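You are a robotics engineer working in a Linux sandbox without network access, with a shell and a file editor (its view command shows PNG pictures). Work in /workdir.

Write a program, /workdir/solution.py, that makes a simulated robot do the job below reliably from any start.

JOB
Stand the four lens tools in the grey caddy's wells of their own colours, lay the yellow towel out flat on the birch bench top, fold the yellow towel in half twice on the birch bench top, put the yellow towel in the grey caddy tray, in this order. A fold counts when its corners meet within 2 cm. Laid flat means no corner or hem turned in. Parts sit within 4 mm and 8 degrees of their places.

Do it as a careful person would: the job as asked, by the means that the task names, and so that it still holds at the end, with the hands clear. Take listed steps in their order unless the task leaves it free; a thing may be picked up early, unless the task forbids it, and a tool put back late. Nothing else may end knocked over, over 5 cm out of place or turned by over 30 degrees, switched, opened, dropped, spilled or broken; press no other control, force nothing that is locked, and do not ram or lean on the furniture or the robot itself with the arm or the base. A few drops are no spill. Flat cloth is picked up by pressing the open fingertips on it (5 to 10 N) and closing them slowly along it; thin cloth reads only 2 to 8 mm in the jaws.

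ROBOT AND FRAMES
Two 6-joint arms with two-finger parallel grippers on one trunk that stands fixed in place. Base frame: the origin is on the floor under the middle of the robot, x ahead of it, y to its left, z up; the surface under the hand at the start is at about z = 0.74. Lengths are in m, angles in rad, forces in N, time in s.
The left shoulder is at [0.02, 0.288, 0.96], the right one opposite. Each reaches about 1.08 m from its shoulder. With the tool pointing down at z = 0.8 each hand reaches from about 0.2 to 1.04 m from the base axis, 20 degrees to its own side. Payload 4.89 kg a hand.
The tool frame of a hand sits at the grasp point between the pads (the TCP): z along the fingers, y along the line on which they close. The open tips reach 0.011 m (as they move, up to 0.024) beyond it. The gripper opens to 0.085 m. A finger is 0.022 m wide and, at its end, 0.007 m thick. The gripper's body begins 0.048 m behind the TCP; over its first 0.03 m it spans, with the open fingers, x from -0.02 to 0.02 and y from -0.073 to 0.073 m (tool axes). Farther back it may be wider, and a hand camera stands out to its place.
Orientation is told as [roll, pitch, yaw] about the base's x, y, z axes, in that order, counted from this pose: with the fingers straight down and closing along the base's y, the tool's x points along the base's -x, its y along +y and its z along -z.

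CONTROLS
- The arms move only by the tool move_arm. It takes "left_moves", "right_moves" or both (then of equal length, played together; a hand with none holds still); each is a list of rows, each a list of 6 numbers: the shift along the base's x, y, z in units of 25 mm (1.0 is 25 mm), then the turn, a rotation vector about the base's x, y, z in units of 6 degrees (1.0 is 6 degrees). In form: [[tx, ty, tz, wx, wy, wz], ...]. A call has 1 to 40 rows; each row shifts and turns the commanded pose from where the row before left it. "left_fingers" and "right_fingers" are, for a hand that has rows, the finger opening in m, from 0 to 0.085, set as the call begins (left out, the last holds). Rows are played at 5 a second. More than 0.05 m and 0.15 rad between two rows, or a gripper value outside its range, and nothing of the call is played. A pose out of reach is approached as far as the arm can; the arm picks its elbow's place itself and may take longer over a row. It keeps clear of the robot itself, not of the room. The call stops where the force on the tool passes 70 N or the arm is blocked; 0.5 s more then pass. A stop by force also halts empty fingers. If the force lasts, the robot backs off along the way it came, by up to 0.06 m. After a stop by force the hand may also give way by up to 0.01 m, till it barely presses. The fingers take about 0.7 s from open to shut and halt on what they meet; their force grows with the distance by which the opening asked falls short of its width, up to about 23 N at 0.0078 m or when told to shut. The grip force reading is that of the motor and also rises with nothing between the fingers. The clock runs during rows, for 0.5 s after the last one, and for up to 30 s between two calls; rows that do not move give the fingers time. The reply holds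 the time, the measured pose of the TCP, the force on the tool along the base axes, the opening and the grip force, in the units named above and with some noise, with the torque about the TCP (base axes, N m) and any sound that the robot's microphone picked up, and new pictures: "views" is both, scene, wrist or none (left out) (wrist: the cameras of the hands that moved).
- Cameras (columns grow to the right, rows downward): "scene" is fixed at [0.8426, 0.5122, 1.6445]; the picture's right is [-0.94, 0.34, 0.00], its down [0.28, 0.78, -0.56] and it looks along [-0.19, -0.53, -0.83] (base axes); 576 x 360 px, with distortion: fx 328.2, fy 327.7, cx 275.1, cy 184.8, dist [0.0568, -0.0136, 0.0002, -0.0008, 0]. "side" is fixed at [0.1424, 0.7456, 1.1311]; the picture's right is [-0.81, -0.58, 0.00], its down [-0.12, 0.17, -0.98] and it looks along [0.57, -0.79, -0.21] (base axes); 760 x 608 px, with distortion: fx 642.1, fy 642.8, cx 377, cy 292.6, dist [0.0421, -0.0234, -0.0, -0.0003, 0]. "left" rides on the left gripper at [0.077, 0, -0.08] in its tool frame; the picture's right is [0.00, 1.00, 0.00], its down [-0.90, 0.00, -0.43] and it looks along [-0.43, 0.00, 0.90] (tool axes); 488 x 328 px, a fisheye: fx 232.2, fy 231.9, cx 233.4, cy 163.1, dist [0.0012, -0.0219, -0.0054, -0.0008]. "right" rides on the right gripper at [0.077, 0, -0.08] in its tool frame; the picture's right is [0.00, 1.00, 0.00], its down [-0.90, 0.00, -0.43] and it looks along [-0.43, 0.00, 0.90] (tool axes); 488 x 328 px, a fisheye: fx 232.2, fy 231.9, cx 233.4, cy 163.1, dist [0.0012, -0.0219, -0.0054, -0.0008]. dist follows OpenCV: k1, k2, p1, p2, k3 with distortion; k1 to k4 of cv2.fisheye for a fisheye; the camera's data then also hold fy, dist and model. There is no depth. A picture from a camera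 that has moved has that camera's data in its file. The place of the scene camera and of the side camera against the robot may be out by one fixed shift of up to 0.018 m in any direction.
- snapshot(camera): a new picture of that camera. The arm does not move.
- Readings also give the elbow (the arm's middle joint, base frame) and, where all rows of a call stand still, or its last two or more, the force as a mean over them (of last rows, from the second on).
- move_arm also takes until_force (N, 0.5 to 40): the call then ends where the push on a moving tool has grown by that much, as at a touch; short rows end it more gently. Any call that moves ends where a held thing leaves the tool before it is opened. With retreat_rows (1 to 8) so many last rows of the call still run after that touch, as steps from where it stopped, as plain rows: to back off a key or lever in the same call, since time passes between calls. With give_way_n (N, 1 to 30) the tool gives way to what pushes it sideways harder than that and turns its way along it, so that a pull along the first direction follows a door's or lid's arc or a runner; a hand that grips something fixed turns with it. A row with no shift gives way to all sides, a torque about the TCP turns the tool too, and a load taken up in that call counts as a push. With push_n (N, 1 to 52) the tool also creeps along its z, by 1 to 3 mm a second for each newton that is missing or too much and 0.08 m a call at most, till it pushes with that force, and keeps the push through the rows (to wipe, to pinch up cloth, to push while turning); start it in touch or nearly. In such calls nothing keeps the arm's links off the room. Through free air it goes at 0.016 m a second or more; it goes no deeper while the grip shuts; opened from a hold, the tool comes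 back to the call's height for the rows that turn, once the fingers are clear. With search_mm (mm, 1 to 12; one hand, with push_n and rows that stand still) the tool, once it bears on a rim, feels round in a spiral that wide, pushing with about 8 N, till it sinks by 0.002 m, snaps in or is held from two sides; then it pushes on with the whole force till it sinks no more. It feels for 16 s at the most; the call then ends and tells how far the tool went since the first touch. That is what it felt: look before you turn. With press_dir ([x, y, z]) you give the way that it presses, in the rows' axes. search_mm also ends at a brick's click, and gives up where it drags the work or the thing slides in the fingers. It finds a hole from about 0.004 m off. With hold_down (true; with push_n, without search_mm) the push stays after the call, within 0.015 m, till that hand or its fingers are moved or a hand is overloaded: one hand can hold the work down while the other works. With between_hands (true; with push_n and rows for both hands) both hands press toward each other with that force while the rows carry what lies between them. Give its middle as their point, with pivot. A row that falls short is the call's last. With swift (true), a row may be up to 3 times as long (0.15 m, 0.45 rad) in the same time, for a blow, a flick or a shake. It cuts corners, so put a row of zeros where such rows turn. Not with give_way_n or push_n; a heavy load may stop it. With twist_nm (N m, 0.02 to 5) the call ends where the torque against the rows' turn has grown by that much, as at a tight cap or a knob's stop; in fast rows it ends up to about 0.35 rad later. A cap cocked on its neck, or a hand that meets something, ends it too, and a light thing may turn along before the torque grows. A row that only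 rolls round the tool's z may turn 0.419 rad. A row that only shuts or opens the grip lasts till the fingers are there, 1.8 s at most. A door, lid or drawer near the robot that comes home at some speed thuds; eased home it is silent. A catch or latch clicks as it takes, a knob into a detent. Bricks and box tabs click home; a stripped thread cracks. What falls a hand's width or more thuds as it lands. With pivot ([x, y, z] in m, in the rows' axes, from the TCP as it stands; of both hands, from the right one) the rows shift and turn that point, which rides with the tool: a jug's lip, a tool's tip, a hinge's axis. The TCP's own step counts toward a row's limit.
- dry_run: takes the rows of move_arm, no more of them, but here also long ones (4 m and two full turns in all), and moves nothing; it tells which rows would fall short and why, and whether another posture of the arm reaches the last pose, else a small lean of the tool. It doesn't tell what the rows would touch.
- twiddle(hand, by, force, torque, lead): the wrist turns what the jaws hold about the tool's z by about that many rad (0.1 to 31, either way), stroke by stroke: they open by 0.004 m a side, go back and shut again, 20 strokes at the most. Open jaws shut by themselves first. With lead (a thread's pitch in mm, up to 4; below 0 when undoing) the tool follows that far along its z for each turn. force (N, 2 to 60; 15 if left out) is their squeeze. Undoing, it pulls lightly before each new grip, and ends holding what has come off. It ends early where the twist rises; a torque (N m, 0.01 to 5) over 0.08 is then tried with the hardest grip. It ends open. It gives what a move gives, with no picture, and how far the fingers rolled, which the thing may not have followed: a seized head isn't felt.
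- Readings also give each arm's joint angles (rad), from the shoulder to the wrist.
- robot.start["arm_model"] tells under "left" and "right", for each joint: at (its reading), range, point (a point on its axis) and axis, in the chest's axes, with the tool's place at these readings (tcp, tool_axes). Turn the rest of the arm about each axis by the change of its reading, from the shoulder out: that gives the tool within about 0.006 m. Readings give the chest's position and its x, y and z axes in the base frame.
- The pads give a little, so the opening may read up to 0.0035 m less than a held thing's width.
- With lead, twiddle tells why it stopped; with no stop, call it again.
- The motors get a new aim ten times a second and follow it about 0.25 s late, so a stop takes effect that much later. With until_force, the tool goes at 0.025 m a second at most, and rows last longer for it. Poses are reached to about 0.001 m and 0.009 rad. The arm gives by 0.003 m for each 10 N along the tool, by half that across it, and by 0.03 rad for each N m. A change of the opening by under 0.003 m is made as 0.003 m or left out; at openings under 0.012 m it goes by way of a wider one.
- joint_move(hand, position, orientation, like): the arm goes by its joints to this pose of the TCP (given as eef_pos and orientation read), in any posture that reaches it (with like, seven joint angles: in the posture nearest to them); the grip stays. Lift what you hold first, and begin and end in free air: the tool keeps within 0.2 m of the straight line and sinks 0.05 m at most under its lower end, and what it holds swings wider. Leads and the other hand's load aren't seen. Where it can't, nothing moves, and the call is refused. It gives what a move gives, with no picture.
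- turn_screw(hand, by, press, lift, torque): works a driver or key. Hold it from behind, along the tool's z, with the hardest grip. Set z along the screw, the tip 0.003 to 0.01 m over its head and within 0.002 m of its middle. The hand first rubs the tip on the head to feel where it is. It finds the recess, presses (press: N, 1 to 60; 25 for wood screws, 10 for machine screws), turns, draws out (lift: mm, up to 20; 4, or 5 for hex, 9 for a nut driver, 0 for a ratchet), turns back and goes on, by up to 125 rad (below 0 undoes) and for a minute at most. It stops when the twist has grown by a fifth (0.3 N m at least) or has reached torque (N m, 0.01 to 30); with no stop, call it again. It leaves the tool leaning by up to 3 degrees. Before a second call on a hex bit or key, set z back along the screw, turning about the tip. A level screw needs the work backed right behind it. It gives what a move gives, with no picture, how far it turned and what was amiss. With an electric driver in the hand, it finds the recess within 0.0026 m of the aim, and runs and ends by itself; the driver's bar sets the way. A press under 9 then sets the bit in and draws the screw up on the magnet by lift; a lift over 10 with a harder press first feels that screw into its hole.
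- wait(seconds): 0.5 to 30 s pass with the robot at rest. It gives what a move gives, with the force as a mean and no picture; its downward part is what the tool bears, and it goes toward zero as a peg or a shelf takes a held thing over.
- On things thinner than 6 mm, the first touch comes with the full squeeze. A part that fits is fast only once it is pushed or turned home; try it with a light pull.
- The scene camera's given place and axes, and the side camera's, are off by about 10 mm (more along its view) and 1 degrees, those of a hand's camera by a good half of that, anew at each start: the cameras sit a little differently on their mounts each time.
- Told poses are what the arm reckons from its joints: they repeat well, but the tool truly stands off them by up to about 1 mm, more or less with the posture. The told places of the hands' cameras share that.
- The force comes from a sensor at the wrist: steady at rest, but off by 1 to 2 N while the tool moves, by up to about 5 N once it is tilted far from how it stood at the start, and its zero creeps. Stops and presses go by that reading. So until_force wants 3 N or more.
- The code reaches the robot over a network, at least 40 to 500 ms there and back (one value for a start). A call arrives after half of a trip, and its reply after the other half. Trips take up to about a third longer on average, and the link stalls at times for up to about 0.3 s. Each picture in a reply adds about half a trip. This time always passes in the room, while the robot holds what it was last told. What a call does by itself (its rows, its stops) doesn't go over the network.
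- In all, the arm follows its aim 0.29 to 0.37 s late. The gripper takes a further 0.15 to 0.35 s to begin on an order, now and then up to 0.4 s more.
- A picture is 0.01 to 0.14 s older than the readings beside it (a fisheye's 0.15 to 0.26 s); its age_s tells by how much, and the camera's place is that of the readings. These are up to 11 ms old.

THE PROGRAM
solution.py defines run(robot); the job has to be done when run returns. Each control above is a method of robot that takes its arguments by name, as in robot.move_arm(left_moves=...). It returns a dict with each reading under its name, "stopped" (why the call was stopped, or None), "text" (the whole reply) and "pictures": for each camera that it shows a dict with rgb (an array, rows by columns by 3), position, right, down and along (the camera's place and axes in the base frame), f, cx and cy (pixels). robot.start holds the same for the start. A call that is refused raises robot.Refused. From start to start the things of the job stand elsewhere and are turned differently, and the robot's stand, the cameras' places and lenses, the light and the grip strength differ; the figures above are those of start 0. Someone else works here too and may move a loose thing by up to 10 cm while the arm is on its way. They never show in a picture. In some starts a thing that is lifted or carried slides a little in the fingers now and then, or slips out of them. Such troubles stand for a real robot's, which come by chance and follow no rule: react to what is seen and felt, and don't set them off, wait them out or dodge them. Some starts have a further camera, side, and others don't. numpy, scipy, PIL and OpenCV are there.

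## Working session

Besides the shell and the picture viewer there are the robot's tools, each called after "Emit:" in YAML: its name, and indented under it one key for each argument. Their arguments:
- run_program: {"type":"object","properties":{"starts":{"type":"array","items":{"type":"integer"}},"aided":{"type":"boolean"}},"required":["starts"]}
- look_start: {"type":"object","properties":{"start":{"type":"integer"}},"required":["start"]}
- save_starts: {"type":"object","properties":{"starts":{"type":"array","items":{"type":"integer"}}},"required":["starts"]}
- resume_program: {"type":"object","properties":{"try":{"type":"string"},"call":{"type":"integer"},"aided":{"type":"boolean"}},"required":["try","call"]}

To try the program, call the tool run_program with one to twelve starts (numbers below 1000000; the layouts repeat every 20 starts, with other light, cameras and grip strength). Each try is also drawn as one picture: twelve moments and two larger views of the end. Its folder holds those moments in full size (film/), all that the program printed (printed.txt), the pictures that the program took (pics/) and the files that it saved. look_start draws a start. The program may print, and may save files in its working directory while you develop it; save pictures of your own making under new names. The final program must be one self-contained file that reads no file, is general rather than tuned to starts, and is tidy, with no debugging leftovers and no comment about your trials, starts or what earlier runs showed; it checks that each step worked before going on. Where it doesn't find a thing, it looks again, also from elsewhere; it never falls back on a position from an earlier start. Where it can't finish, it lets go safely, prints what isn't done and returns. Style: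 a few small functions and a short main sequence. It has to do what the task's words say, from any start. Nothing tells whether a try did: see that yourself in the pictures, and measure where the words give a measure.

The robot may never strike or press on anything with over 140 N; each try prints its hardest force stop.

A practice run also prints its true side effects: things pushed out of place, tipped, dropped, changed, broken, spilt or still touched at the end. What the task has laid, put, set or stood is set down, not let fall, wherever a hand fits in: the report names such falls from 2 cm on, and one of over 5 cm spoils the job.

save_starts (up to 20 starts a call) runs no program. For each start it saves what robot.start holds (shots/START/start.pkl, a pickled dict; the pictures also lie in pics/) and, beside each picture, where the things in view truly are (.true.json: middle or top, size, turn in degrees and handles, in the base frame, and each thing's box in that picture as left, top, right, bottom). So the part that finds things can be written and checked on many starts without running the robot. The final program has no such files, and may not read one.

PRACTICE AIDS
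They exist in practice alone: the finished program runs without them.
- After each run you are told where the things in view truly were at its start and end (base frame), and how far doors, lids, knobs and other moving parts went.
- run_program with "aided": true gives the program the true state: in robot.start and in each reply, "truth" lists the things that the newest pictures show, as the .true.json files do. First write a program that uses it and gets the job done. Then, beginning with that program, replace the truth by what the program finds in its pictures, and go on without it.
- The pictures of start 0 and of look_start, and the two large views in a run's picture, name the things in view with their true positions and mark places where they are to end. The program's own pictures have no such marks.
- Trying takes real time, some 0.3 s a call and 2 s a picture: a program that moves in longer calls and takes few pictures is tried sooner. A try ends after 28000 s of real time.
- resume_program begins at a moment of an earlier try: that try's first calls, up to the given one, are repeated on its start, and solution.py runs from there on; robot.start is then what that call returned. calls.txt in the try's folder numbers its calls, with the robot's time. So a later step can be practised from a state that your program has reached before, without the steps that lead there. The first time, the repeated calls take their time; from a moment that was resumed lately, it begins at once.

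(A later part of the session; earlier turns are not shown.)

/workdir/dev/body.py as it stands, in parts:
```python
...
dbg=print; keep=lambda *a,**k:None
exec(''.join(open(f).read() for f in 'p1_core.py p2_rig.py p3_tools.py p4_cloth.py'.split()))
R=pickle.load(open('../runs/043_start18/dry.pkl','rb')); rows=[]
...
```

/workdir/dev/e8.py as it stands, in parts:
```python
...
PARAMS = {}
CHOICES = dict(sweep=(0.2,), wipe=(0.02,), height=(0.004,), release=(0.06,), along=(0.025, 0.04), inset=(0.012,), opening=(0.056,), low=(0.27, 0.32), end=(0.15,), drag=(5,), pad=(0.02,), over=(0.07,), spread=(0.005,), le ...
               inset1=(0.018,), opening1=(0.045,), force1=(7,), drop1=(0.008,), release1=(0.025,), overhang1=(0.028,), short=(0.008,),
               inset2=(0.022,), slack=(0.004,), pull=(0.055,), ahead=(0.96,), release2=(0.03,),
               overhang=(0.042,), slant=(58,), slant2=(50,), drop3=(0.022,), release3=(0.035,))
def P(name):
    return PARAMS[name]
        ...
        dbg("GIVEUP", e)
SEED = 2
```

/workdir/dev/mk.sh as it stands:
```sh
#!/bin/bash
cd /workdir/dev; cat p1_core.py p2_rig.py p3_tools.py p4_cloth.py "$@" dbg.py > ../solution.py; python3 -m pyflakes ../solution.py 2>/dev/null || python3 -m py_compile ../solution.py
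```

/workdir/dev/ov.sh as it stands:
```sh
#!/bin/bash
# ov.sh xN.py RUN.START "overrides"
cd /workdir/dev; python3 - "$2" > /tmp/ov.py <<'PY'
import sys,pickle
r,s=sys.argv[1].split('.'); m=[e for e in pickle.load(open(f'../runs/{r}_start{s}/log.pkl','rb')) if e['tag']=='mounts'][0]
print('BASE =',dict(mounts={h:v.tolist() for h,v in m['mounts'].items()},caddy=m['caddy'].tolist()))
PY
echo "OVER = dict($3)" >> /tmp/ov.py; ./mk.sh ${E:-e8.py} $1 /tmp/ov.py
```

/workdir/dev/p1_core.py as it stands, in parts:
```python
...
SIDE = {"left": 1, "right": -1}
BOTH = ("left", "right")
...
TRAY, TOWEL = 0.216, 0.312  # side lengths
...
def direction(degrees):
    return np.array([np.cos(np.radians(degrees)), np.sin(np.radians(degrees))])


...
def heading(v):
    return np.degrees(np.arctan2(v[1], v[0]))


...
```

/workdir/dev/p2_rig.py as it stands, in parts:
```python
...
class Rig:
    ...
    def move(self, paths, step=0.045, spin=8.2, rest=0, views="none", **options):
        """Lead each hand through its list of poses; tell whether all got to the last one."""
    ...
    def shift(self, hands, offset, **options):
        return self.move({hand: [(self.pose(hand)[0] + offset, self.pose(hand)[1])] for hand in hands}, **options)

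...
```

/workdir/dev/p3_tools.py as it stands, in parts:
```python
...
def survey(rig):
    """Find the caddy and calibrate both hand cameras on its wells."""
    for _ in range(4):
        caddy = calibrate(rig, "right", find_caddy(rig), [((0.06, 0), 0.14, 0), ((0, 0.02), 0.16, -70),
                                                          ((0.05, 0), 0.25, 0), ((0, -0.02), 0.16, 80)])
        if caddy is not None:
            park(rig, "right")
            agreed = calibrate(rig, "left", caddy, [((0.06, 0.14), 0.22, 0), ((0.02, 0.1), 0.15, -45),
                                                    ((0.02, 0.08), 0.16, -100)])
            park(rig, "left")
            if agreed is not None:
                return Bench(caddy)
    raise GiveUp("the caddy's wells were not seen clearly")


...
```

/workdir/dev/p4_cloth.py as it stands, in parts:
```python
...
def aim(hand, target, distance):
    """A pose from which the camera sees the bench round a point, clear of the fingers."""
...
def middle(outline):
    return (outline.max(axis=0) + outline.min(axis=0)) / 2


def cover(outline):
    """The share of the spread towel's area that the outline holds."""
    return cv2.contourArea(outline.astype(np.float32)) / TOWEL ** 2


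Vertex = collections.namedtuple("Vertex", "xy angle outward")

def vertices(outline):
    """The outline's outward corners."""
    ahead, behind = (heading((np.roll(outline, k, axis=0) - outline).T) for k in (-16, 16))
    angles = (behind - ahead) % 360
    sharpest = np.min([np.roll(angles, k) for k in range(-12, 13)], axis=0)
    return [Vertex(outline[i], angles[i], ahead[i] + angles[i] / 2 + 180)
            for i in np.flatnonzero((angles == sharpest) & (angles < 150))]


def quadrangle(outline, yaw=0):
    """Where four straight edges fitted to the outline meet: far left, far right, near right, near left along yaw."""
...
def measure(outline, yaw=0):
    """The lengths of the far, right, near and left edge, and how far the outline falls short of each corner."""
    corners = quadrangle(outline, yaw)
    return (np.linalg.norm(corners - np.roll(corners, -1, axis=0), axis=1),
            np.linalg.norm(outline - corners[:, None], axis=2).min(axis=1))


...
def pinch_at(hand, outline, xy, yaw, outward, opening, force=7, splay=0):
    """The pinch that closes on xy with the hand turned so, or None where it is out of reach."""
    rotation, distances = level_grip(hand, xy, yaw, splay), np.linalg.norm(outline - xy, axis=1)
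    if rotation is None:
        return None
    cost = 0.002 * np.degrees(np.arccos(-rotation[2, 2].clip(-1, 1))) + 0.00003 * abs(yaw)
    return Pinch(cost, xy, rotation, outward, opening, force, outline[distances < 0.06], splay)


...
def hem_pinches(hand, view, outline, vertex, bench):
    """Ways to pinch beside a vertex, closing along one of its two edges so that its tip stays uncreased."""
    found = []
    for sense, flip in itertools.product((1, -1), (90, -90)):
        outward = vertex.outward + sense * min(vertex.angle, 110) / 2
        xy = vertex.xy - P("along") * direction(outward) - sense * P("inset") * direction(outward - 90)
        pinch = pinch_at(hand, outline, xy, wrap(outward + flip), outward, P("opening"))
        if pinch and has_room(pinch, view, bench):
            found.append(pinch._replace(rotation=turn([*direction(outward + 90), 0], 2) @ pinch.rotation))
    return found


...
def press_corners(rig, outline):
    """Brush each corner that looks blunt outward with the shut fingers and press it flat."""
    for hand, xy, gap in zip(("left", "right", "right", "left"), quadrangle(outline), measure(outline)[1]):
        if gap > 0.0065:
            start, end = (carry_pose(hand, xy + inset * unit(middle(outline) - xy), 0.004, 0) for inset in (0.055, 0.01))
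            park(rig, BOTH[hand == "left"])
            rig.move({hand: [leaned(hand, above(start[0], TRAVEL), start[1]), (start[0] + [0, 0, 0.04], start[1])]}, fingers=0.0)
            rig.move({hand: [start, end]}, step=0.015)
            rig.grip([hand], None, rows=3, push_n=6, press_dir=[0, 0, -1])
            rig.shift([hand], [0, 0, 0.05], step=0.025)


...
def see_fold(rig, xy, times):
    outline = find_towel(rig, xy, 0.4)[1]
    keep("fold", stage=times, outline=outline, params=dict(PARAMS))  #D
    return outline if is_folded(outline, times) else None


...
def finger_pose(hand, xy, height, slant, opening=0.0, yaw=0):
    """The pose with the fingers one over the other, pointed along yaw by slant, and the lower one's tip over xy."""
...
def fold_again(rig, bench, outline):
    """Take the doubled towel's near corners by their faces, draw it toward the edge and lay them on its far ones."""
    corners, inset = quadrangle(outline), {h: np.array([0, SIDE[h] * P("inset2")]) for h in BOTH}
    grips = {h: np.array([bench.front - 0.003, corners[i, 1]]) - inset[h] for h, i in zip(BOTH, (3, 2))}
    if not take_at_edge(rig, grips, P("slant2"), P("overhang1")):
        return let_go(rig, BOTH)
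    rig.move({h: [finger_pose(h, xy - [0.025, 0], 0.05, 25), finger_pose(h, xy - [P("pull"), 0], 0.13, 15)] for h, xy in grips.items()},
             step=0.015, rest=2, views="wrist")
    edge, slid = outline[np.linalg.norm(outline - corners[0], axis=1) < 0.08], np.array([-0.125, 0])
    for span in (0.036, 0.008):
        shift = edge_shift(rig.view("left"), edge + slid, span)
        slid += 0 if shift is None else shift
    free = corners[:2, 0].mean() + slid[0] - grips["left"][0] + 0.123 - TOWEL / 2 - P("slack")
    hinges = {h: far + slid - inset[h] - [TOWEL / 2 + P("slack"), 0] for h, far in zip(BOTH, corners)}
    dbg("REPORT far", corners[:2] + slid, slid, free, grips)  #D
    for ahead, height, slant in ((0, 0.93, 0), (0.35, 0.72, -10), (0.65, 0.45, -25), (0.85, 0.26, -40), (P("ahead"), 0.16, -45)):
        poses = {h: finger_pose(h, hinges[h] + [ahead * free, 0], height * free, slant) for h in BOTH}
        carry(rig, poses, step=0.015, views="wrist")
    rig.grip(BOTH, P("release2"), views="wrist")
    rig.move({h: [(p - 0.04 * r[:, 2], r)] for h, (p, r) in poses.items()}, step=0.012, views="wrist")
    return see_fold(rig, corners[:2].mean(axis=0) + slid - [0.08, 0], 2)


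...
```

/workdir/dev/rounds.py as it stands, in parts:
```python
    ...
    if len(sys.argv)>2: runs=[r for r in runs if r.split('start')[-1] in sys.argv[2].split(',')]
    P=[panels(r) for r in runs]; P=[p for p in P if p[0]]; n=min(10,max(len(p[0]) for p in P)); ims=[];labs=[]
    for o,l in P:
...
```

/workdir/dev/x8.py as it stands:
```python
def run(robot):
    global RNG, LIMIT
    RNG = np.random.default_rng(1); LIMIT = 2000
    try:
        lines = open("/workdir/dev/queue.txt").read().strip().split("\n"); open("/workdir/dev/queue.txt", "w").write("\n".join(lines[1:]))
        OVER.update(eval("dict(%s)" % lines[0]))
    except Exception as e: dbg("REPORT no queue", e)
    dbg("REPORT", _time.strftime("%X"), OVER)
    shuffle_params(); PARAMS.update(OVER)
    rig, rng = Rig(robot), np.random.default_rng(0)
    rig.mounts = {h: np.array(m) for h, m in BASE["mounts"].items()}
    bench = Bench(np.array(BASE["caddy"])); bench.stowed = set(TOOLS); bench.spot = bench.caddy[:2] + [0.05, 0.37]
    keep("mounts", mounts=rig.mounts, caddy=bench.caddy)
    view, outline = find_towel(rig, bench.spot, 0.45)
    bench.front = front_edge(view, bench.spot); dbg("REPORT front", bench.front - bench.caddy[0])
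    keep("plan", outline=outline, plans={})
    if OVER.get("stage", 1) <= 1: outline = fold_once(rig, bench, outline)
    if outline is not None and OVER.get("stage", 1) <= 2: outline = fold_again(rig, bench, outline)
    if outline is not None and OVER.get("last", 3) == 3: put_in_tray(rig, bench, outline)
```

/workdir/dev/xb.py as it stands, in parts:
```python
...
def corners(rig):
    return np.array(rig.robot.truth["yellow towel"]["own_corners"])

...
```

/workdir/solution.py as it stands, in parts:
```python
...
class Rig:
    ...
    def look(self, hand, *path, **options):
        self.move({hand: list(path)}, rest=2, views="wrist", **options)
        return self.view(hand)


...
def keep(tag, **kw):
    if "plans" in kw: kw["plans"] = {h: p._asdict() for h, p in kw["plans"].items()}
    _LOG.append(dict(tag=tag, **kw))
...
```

View /tmp/a.png

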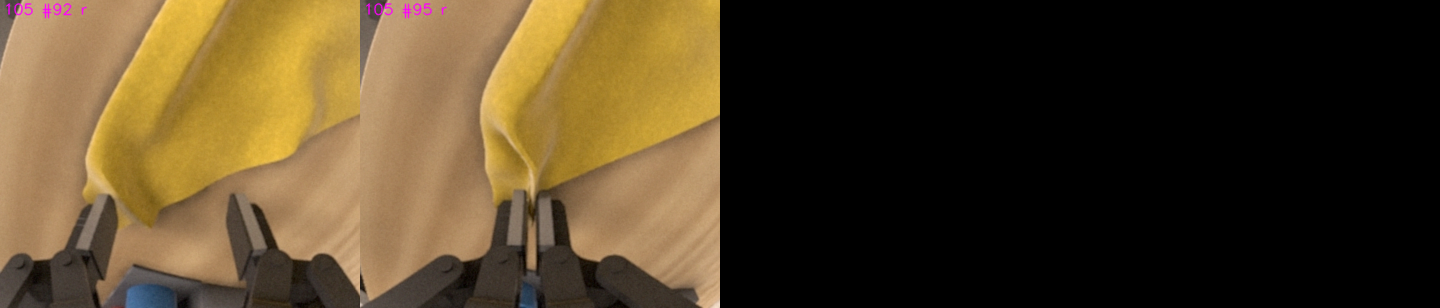

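```bash
cd /workdir/dev; sed -i 's/n=min(10,max/n=min(int(sys.argv[4]) if len(sys.argv)>4 else 10,max/' rounds.py; python3 rounds.py 046 109 1.05 6; grep -E "^PINCH|way|left the tool" ../runs/046_start109/dbg.txt | cut -c1-110
```

```text
PINCH 0 right o0.056 w0.0031/30
PINCH 0 left o0.056 w0.0041/30 right o0.056 w0.0054/19
   way -1 run-up [0.16, 0.0] half 0.1126
PINCH 0 left o0.056 w0.0037/30 right o0.056 w0.0061/21
   way -1 run-up [0.16, 0.0] half 0.1091
PINCH 0 left o0.056 w0.0027/29 right o0.056 w0.0037/30
   way -1 run-up [0.16, 0.0] half 0.1091
PINCH 0 left o0.056 w0.0027/7 right o0.056 w0.0041/29
   way -1 run-up [0.16, 0.0] half 0.108
PINCH 0 left o0.056 w0.0027/13 right o0.056 w0.0048/7
   way -1 run-up [0.14, 0.0] half 0.0906
PINCH 0 left o0.056 w0.0031/30 right o0.056 w0.0054/21
   way -1 run-up [0.16, 0.0] half 0.1032
PINCH 0 left o0.056 w0.0024/13 right o0.056 w0.0061/18
   way -1 run-up [0.14, 0.0] half 0.0801
PINCH 0 left o0.056 w0.0071/28 right o0.056 w0.0027/3
   way -1 run-up [0.14, 0.0] half 0.0905
PINCH 0 left o0.056 w0.0031/30 right o0.056 w0.0027/7
   way -1 run-up [0.15, 0.0] half 0.0941
PINCH 0 left o0.056 w0.0044/3 right o0.056 w0.0020/9
   way -1 run-up [0.14, 0.0] half 0.0809
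```

View /tmp/a.png

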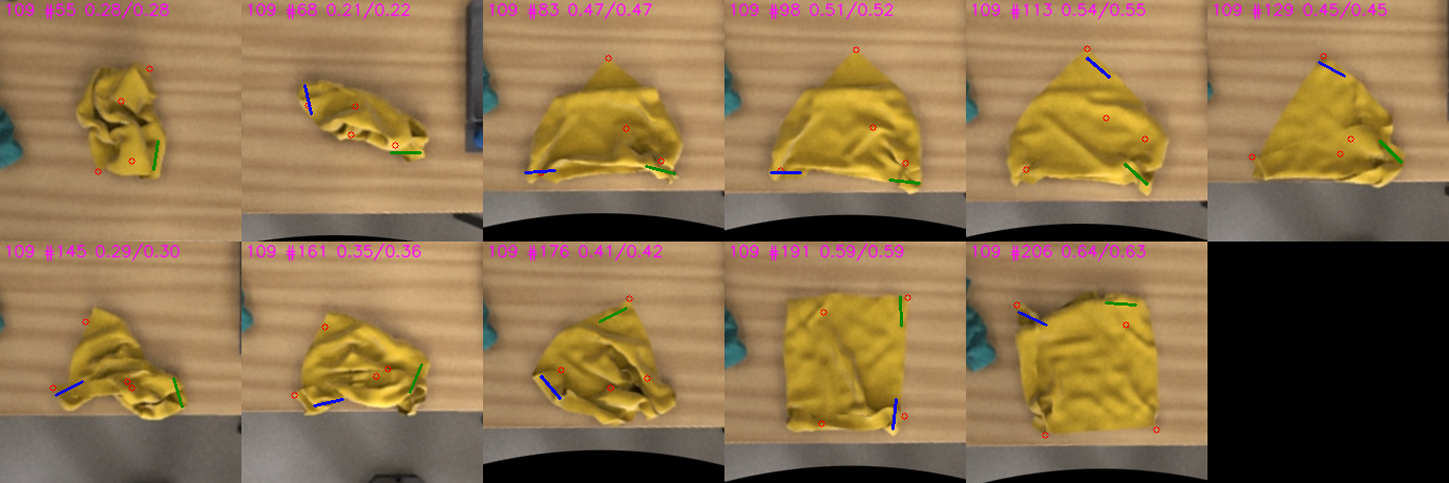

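```bash
cd /workdir/dev; python3 - <<'E'
import re
def sub(f,a,b):
    s=open(f).read(); assert s.count(a)==1,(f,a,s.count(a)); open(f,'w').write(s.replace(a,b))
sub('p3_tools.py','''[((0.06, 0.14), 0.22, 0), ((0.02, 0.1), 0.15, -45),
                                                    ((0.02, 0.08), 0.16, -100)]''','''[((0.04, 0.2), 0.42, 0), ((0.06, 0.14), 0.22, 0),
                                                    ((0.02, 0.1), 0.15, -45), ((0.02, 0.08), 0.16, -100)]''')
f='p4_cloth.py'
sub(f,'''Vertex = collections.namedtuple("Vertex", "xy angle outward")''','''Vertex = collections.namedtuple("Vertex", "xy angle outward missing")''')
sub(f,'''    """The outline's outward corners."""
''','''    """The outline's outward corners; of a towel that is nearly spread, where its four corners belong."""
    if cover(outline) > 0.9:
        return [Vertex(xy, 90, heading(xy - middle(outline)), max(1.4 * gap - 0.005, 0))
                for xy, gap in zip(quadrangle(outline), measure(outline)[1])]
''')
sub(f,'''ahead[i] + angles[i] / 2 + 180)''','''ahead[i] + angles[i] / 2 + 180, 0)''')
sub(f,'''vertex.xy - P("along") * direction(outward)''','''vertex.xy - (P("along") + vertex.missing) * direction(outward)''')
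sub(f,'''outline[distances < 0.06], splay)''','''outline[distances < distances.min() + 0.048], splay)''')
sub(f,'''for inset in (0.055, 0.01))''','''for inset in (0.035 + 2 * gap, 0.01))''')
sub(f,'''    free = corners[:2, 0].mean() + slid[0] - grips["left"][0] + 0.123 - TOWEL / 2 - P("slack")
''','''    free = {h: far[0] - grips[h][0] - TOWEL / 2 - P("slack") for h, far in zip(BOTH, corners)}
''')
sub(f,'''slid, free, grips)  #D''','''slid, np.mean(list(free.values())), grips)  #D''')
sub(f,'''(P("ahead"), 0.16, -45)):
        poses = {h: finger_pose(h, hinges[h] + [ahead * free, 0], height * free, slant) for h in BOTH}''','''(P("ahead"), P("last"), -P("tilt"))):
        poses = {h: finger_pose(h, hinges[h] + [ahead * free[h], 0], height * free[h], slant) for h in BOTH}''')
sub(f,'''    rig.move({h: [(p - 0.04 * r[:, 2], r)] for h, (p, r) in poses.items()}, step=0.012, views="wrist")
    return see_fold(rig, corners''','''    rig.move({h: [(p + [0, SIDE[h] * (P("inset2") + 0.025), 0], r)] for h, (p, r) in poses.items()}, step=P("away"), views="wrist")
    rig.shift(BOTH, [0, 0, 0.06])
    return see_fold(rig, corners''')
sub('e8.py','overhang1=(0.028,)','overhang1=(0.018,)')
sub('e8.py','inset2=(0.022,), slack=(0.004,), pull=(0.055,), ahead=(0.96,), release2=(0.03,),','inset2=(0.018,), slack=(0.004,), pull=(0.055,), ahead=(1.04,), release2=(0.022,), last=(0.15,), tilt=(52,), away=(0.012,),')
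E
sed -i 's/OVER.get("last", 3)/OVER.get("upto", 3)/' x8.py; cat queue.txt; python3 mock.py 0.9 0.35 1 2>&1 | tail -3; ./ov.sh x8.py 021.8 "stage=1, upto=2"
```

```text
done
```

Emit:
resume_program:
  try: "021_start8"
  call: 135
  aided: true

```text
start 8: the program ran to its end; ended at 447 s after 34 calls; force stops 0; side effects: none; picture: runs/048_start8/film.png
truly, at the start (base frame, m): blue spray bottle middle [0.616, -0.183, 0.787], turned 16.0 degrees; red blower middle [0.58, 0.147, 0.796], turned 15.0 degrees; green swab tube middle [0.636, -0.287, 0.78], turned -158.0 degrees; orange brush middle [0.598, -0.082, 0.781], turned -56.0 degrees; yellow towel middle [0.769, 0.212, 0.759], its own corners [[0.795, 0.225, 0.745], [0.88, 0.221, 0.757], [0.708, 0.121, 0.741], [0.648, 0.191, 0.741]], 26% lying open; birch bench top top [0.902, 0.35, 0.74], turned -90.0 degrees; grey caddy tray top [0.845, -0.15, 0.744], turned -90.0 degrees; grey caddy middle [0.817, -0.15, 0.753], turned -90.0 degrees; teal t-shirt middle [0.792, 0.563, 0.784], its own corners (two of the hem, then the upper outer ends) [[0.698, 0.555, 0.743], [0.802, 0.581, 0.742], [0.711, 0.434, 0.752], [0.723, 0.622, 0.741]], the middle of its top edge [0.902, 0.531, 0.745], 12% lying open
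truly, at the end (base frame, m): blue spray bottle middle [0.704, -0.067, 0.791], turned 16.0 degrees; red blower middle [0.705, -0.127, 0.8], turned -30.0 degrees; green swab tube middle [0.642, -0.171, 0.753], turned -147.0 degrees; orange brush middle [0.704, -0.237, 0.785], turned -63.0 degrees; yellow towel middle [0.675, 0.152, 0.745], its own corners [[0.751, 0.217, 0.742], [0.744, 0.229, 0.741], [0.762, 0.225, 0.741], [0.749, 0.221, 0.745]], 27% lying open; birch bench top top [0.902, 0.35, 0.74], turned -90.0 degrees; grey caddy tray top [0.845, -0.15, 0.744], turned -90.0 degrees; grey caddy middle [0.817, -0.15, 0.753], turned -90.0 degrees
```

```bash
cd /workdir/dev; python3 f2.py 048; python3 f1.py 048; tail -32 ../runs/048_start8/dbg.txt | cut -c1-200
```

```text
8 oh1=0.018 true oh 8,19 seen 12 droop 5,11 slid [-119   -1] free 142 w 23/23 1,-2,5 14,2,1 3,-6,2 -4,6,1 | gap 18 
048 8 oh1 0.018 pinch dx -1,2 in 16,11 | L-front 276 crease oh 16 seen hem oh 7 true oh 7,19 held 7,19 | y far 144,157 y near 149,158 z 5,11 zf 4,1 w 24,24
FOLD1 [0.1589, 0.3154, 0.16, 0.3206] [0.0124, 0.0087, 0.0041, 0.0012] ('TRUE', [12, 17], 0.758) [0] {'sweep': 0.2, 'wipe': 0.02, 'height': 0.004, 'release': 0.06, 'along': 0.025, 'inset': 0.012, 'open
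#18 t=414.9 r=213 12 L [0.5777, 0.2153, 0.8512] [16, -15, -94] F[-1.4, -0.1, 0.1] w0.0853/0 R [0.578, 0.0851, 0.8519] [-16, -15, 94] F[0.4, 0.3, -0.7] w0.0853/0 {'left_fingers': 0.085, 'right_fingers'
REPORT slant 50
#20 t=416.8 r=218 5 L [0.5502, 0.2158, 0.7296] [51, -10, -102] F[-1.2, 0.5, 0.2] w0.0853/0 R [0.5511, 0.0849, 0.7301] [-51, -10, 103] F[0.1, 2.2, -0.8] w0.0853/0 {'views': 'wrist'}
#21 t=418.9 r=224 3 L [0.5767, 0.2145, 0.7287] [51, -10, -102] F[-1.2, 0.8, 0.1] w0.0853/0 R [0.5764, 0.0859, 0.7285] [-51, -10, 102] F[0.0, 1.9, -1.1] w0.0853/0 {'views': 'wrist', 'until_force': 5}
#22 t=421.1 r=230 3 L [0.5608, 0.2174, 0.7453] [51, -10, -102] F[-0.8, 0.5, -0.1] w0.0551/0 R [0.561, 0.0823, 0.7451] [-51, -10, 102] F[0.2, 2.6, -1.2] w0.0551/0 {'views': 'wrist', 'left_fingers': 0.0
#23 t=422.6 r=236 3 L [0.5497, 0.2183, 0.7585] [51, -10, -102] F[-1.1, 0.7, 0.1] w0.0284/0 R [0.5494, 0.0812, 0.758] [-51, -10, 103] F[0.1, 1.8, -1.5] w0.0284/0 {'views': 'wrist', 'left_fingers': 0.02
      towel [[0.864, 0.215, 0.744], [0.853, 0.228, 0.741], [0.543, 0.227, 0.755], [0.551, 0.217, 0.75]] 0.758 0.52
#24 t=424.6 r=244 5 L [0.5398, 0.2184, 0.7632] [51, -10, -103] F[0.1, 0.7, 2.3] w0.0027/35 R [0.5399, 0.0821, 0.7636] [-51, -10, 102] F[0.9, 2.5, 1.3] w0.0024/35 {'views': 'wrist', 'left_fingers': 0.0
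      towel [[0.86, 0.217, 0.744], [0.85, 0.229, 0.741], [0.543, 0.227, 0.761], [0.55, 0.222, 0.754]] 0.761 0.51
#25 t=428.0 r=265 12 L [0.4958, 0.2193, 0.8918] [15, -15, -94] F[-0.9, -0.5, -0.5] w0.0024/35 R [0.4957, 0.0818, 0.8918] [-16, -15, 94] F[1.0, 1.5, -1.5] w0.0024/34 {'views': 'wrist'}
      towel [[0.741, 0.216, 0.744], [0.731, 0.227, 0.741], [0.497, 0.228, 0.887], [0.499, 0.223, 0.879]] 0.887 0.4
   edge [0.006, 0.0] 0.39334565532023774
   edge [0.0, -0.0013] 0.39812433625533156
REPORT far [[0.7455, 0.2285], [0.7367, 0.0698]] [-0.119, -0.0013] 0.1429 {'left': array([0.5571964 , 0.21204046]), 'right': array([0.5571964 , 0.08812296])}
#26 t=430.4 r=277 7 L [0.5856, 0.2167, 0.9006] [0, -16, -90] F[-2.1, -0.4, 0.1] w0.0024/35 R [0.5766, 0.0811, 0.8918] [0, -16, 90] F[0.7, -0.2, -0.4] w0.0024/35 {'views': 'wrist'}
      towel [[0.741, 0.215, 0.744], [0.731, 0.227, 0.741], [0.586, 0.225, 0.895], [0.585, 0.22, 0.888]] 0.895 0.29
#27 t=432.4 r=288 5 L [0.6413, 0.2172, 0.8688] [-11, -15, -87] F[-2.0, -0.5, 0.4] w0.0024/35 R [0.6291, 0.081, 0.8629] [10, -16, 87] F[1.0, 0.0, -0.5] w0.0024/34 {'views': 'wrist'}
      towel [[0.741, 0.215, 0.744], [0.731, 0.227, 0.741], [0.641, 0.226, 0.863], [0.639, 0.221, 0.856]] 0.863 0.29
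#28 t=434.4 r=297 5 L [0.6898, 0.2171, 0.8268] [-26, -14, -83] F[-2.3, 0.0, 0.6] w0.0024/34 R [0.6773, 0.081, 0.8229] [26, -15, 83] F[1.9, -1.1, -0.5] w0.0024/35 {'views': 'wrist'}
      towel [[0.742, 0.215, 0.744], [0.731, 0.227, 0.741], [0.688, 0.226, 0.821], [0.684, 0.221, 0.815]] 0.821 0.27
#29 t=436.3 r=311 4 L [0.7263, 0.2178, 0.7958] [-41, -12, -79] F[-3.1, 0.5, 0.8] w0.0024/35 R [0.7062, 0.0821, 0.7961] [31, -14, 82] F[0.9, -1.0, -0.7] w0.0024/34 {'views': 'wrist'}
      towel [[0.742, 0.215, 0.744], [0.732, 0.227, 0.741], [0.723, 0.226, 0.791], [0.718, 0.221, 0.787]] 0.792 0.27
#30 t=437.9 r=322 3 L [0.7538, 0.2169, 0.779] [-43, -12, -79] F[-3.6, 0.0, 1.2] w0.0024/35 R [0.7282, 0.081, 0.7826] [23, -15, 83] F[0.7, 0.1, -0.8] w0.0024/35 {'views': 'wrist'}
      towel [[0.751, 0.217, 0.744], [0.744, 0.228, 0.741], [0.75, 0.225, 0.774], [0.745, 0.22, 0.77]] 0.777 0.25
#31 t=439.5 r=329 1 L [0.7538, 0.217, 0.7789] [-43, -12, -79] F[-3.4, 0.7, 1.7] w0.0224/0 R [0.7286, 0.0806, 0.7827] [23, -15, 83] F[0.9, -0.3, -0.9] w0.0216/0 {'views': 'wrist', 'left_fingers': 0.022
      towel [[0.751, 0.217, 0.744], [0.744, 0.228, 0.741], [0.756, 0.222, 0.767], [0.748, 0.219, 0.762]] 0.781 0.26
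#32 t=441.3 r=337 4 L [0.7541, 0.2603, 0.7799] [-43, -12, -79] F[-3.3, 0.3, 1.1] w0.0224/0 R [0.7293, 0.0386, 0.7814] [23, -15, 84] F[1.4, -0.1, -0.1] w0.0216/0 {'views': 'wrist'}
      towel [[0.751, 0.217, 0.742], [0.744, 0.229, 0.741], [0.762, 0.225, 0.741], [0.749, 0.221, 0.745]] 0.766 0.27
#33 t=442.7 r=339 2 L [0.754, 0.2604, 0.8394] [-43, -12, -79] F[-3.2, 0.8, 0.8] w0.0224/0 R [0.7293, 0.0387, 0.8416] [23, -15, 84] F[1.2, -0.7, -1.1] w0.0216/0 {}
#34 t=446.3 r=345 14 L [0.717, 0.1484, 1.0463] [0, 12, 0] F[-0.7, 0.2, 0.0] w0.0853/0 R [0.5109, -0.2509, 1.0205] [1, 0, 0] F[0.8, -0.1, 0.1] w0.0848/0 {'views': 'wrist', 'left_fingers': 0.085, 'right
FOLD2 [0.1631, 0.1571, 0.1601, 0.1629] [0.0041, 0.0019, 0.0023, 0.0035] ('TRUE', [5, 10, 14, 14, 14, 18], 0.766) [0] {'sweep': 0.2, 'wipe': 0.02, 'height': 0.004, 'release': 0.06, 'along': 0.025, 'ins
```

```bash
cd /workdir/dev; python3 - <<'E'
def sub(f,a,b):
    s=open(f).read(); assert s.count(a)==1,(f,a,s.count(a)); open(f,'w').write(s.replace(a,b))
sub('p4_cloth.py','''    keep("fold", stage=times, outline=outline, params=dict(PARAMS))  #D
''','''    keep("fold", stage=times, outline=outline, params=dict(PARAMS))  #D
    if times == 2: rig.look("left", aim("left", 0.5 * quadrangle(outline)[0] + 0.5 * middle(outline), 0.2)); keep("close", outline=outline)  #D
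''')
sub('e8.py','overhang1=(0.018,)','overhang1=(0.017, 0.021)')
sub('e8.py','ahead=(1.04,)','ahead=(0.97, 1.03)')
sub('e8.py','SEED = 2','SEED = 3')
E
python3 mock.py 0.9 0.35 1 2>&1 | tail -3; ./mk.sh e8.py; grep -c "" ../solution.py
```

```text
done
1264
```

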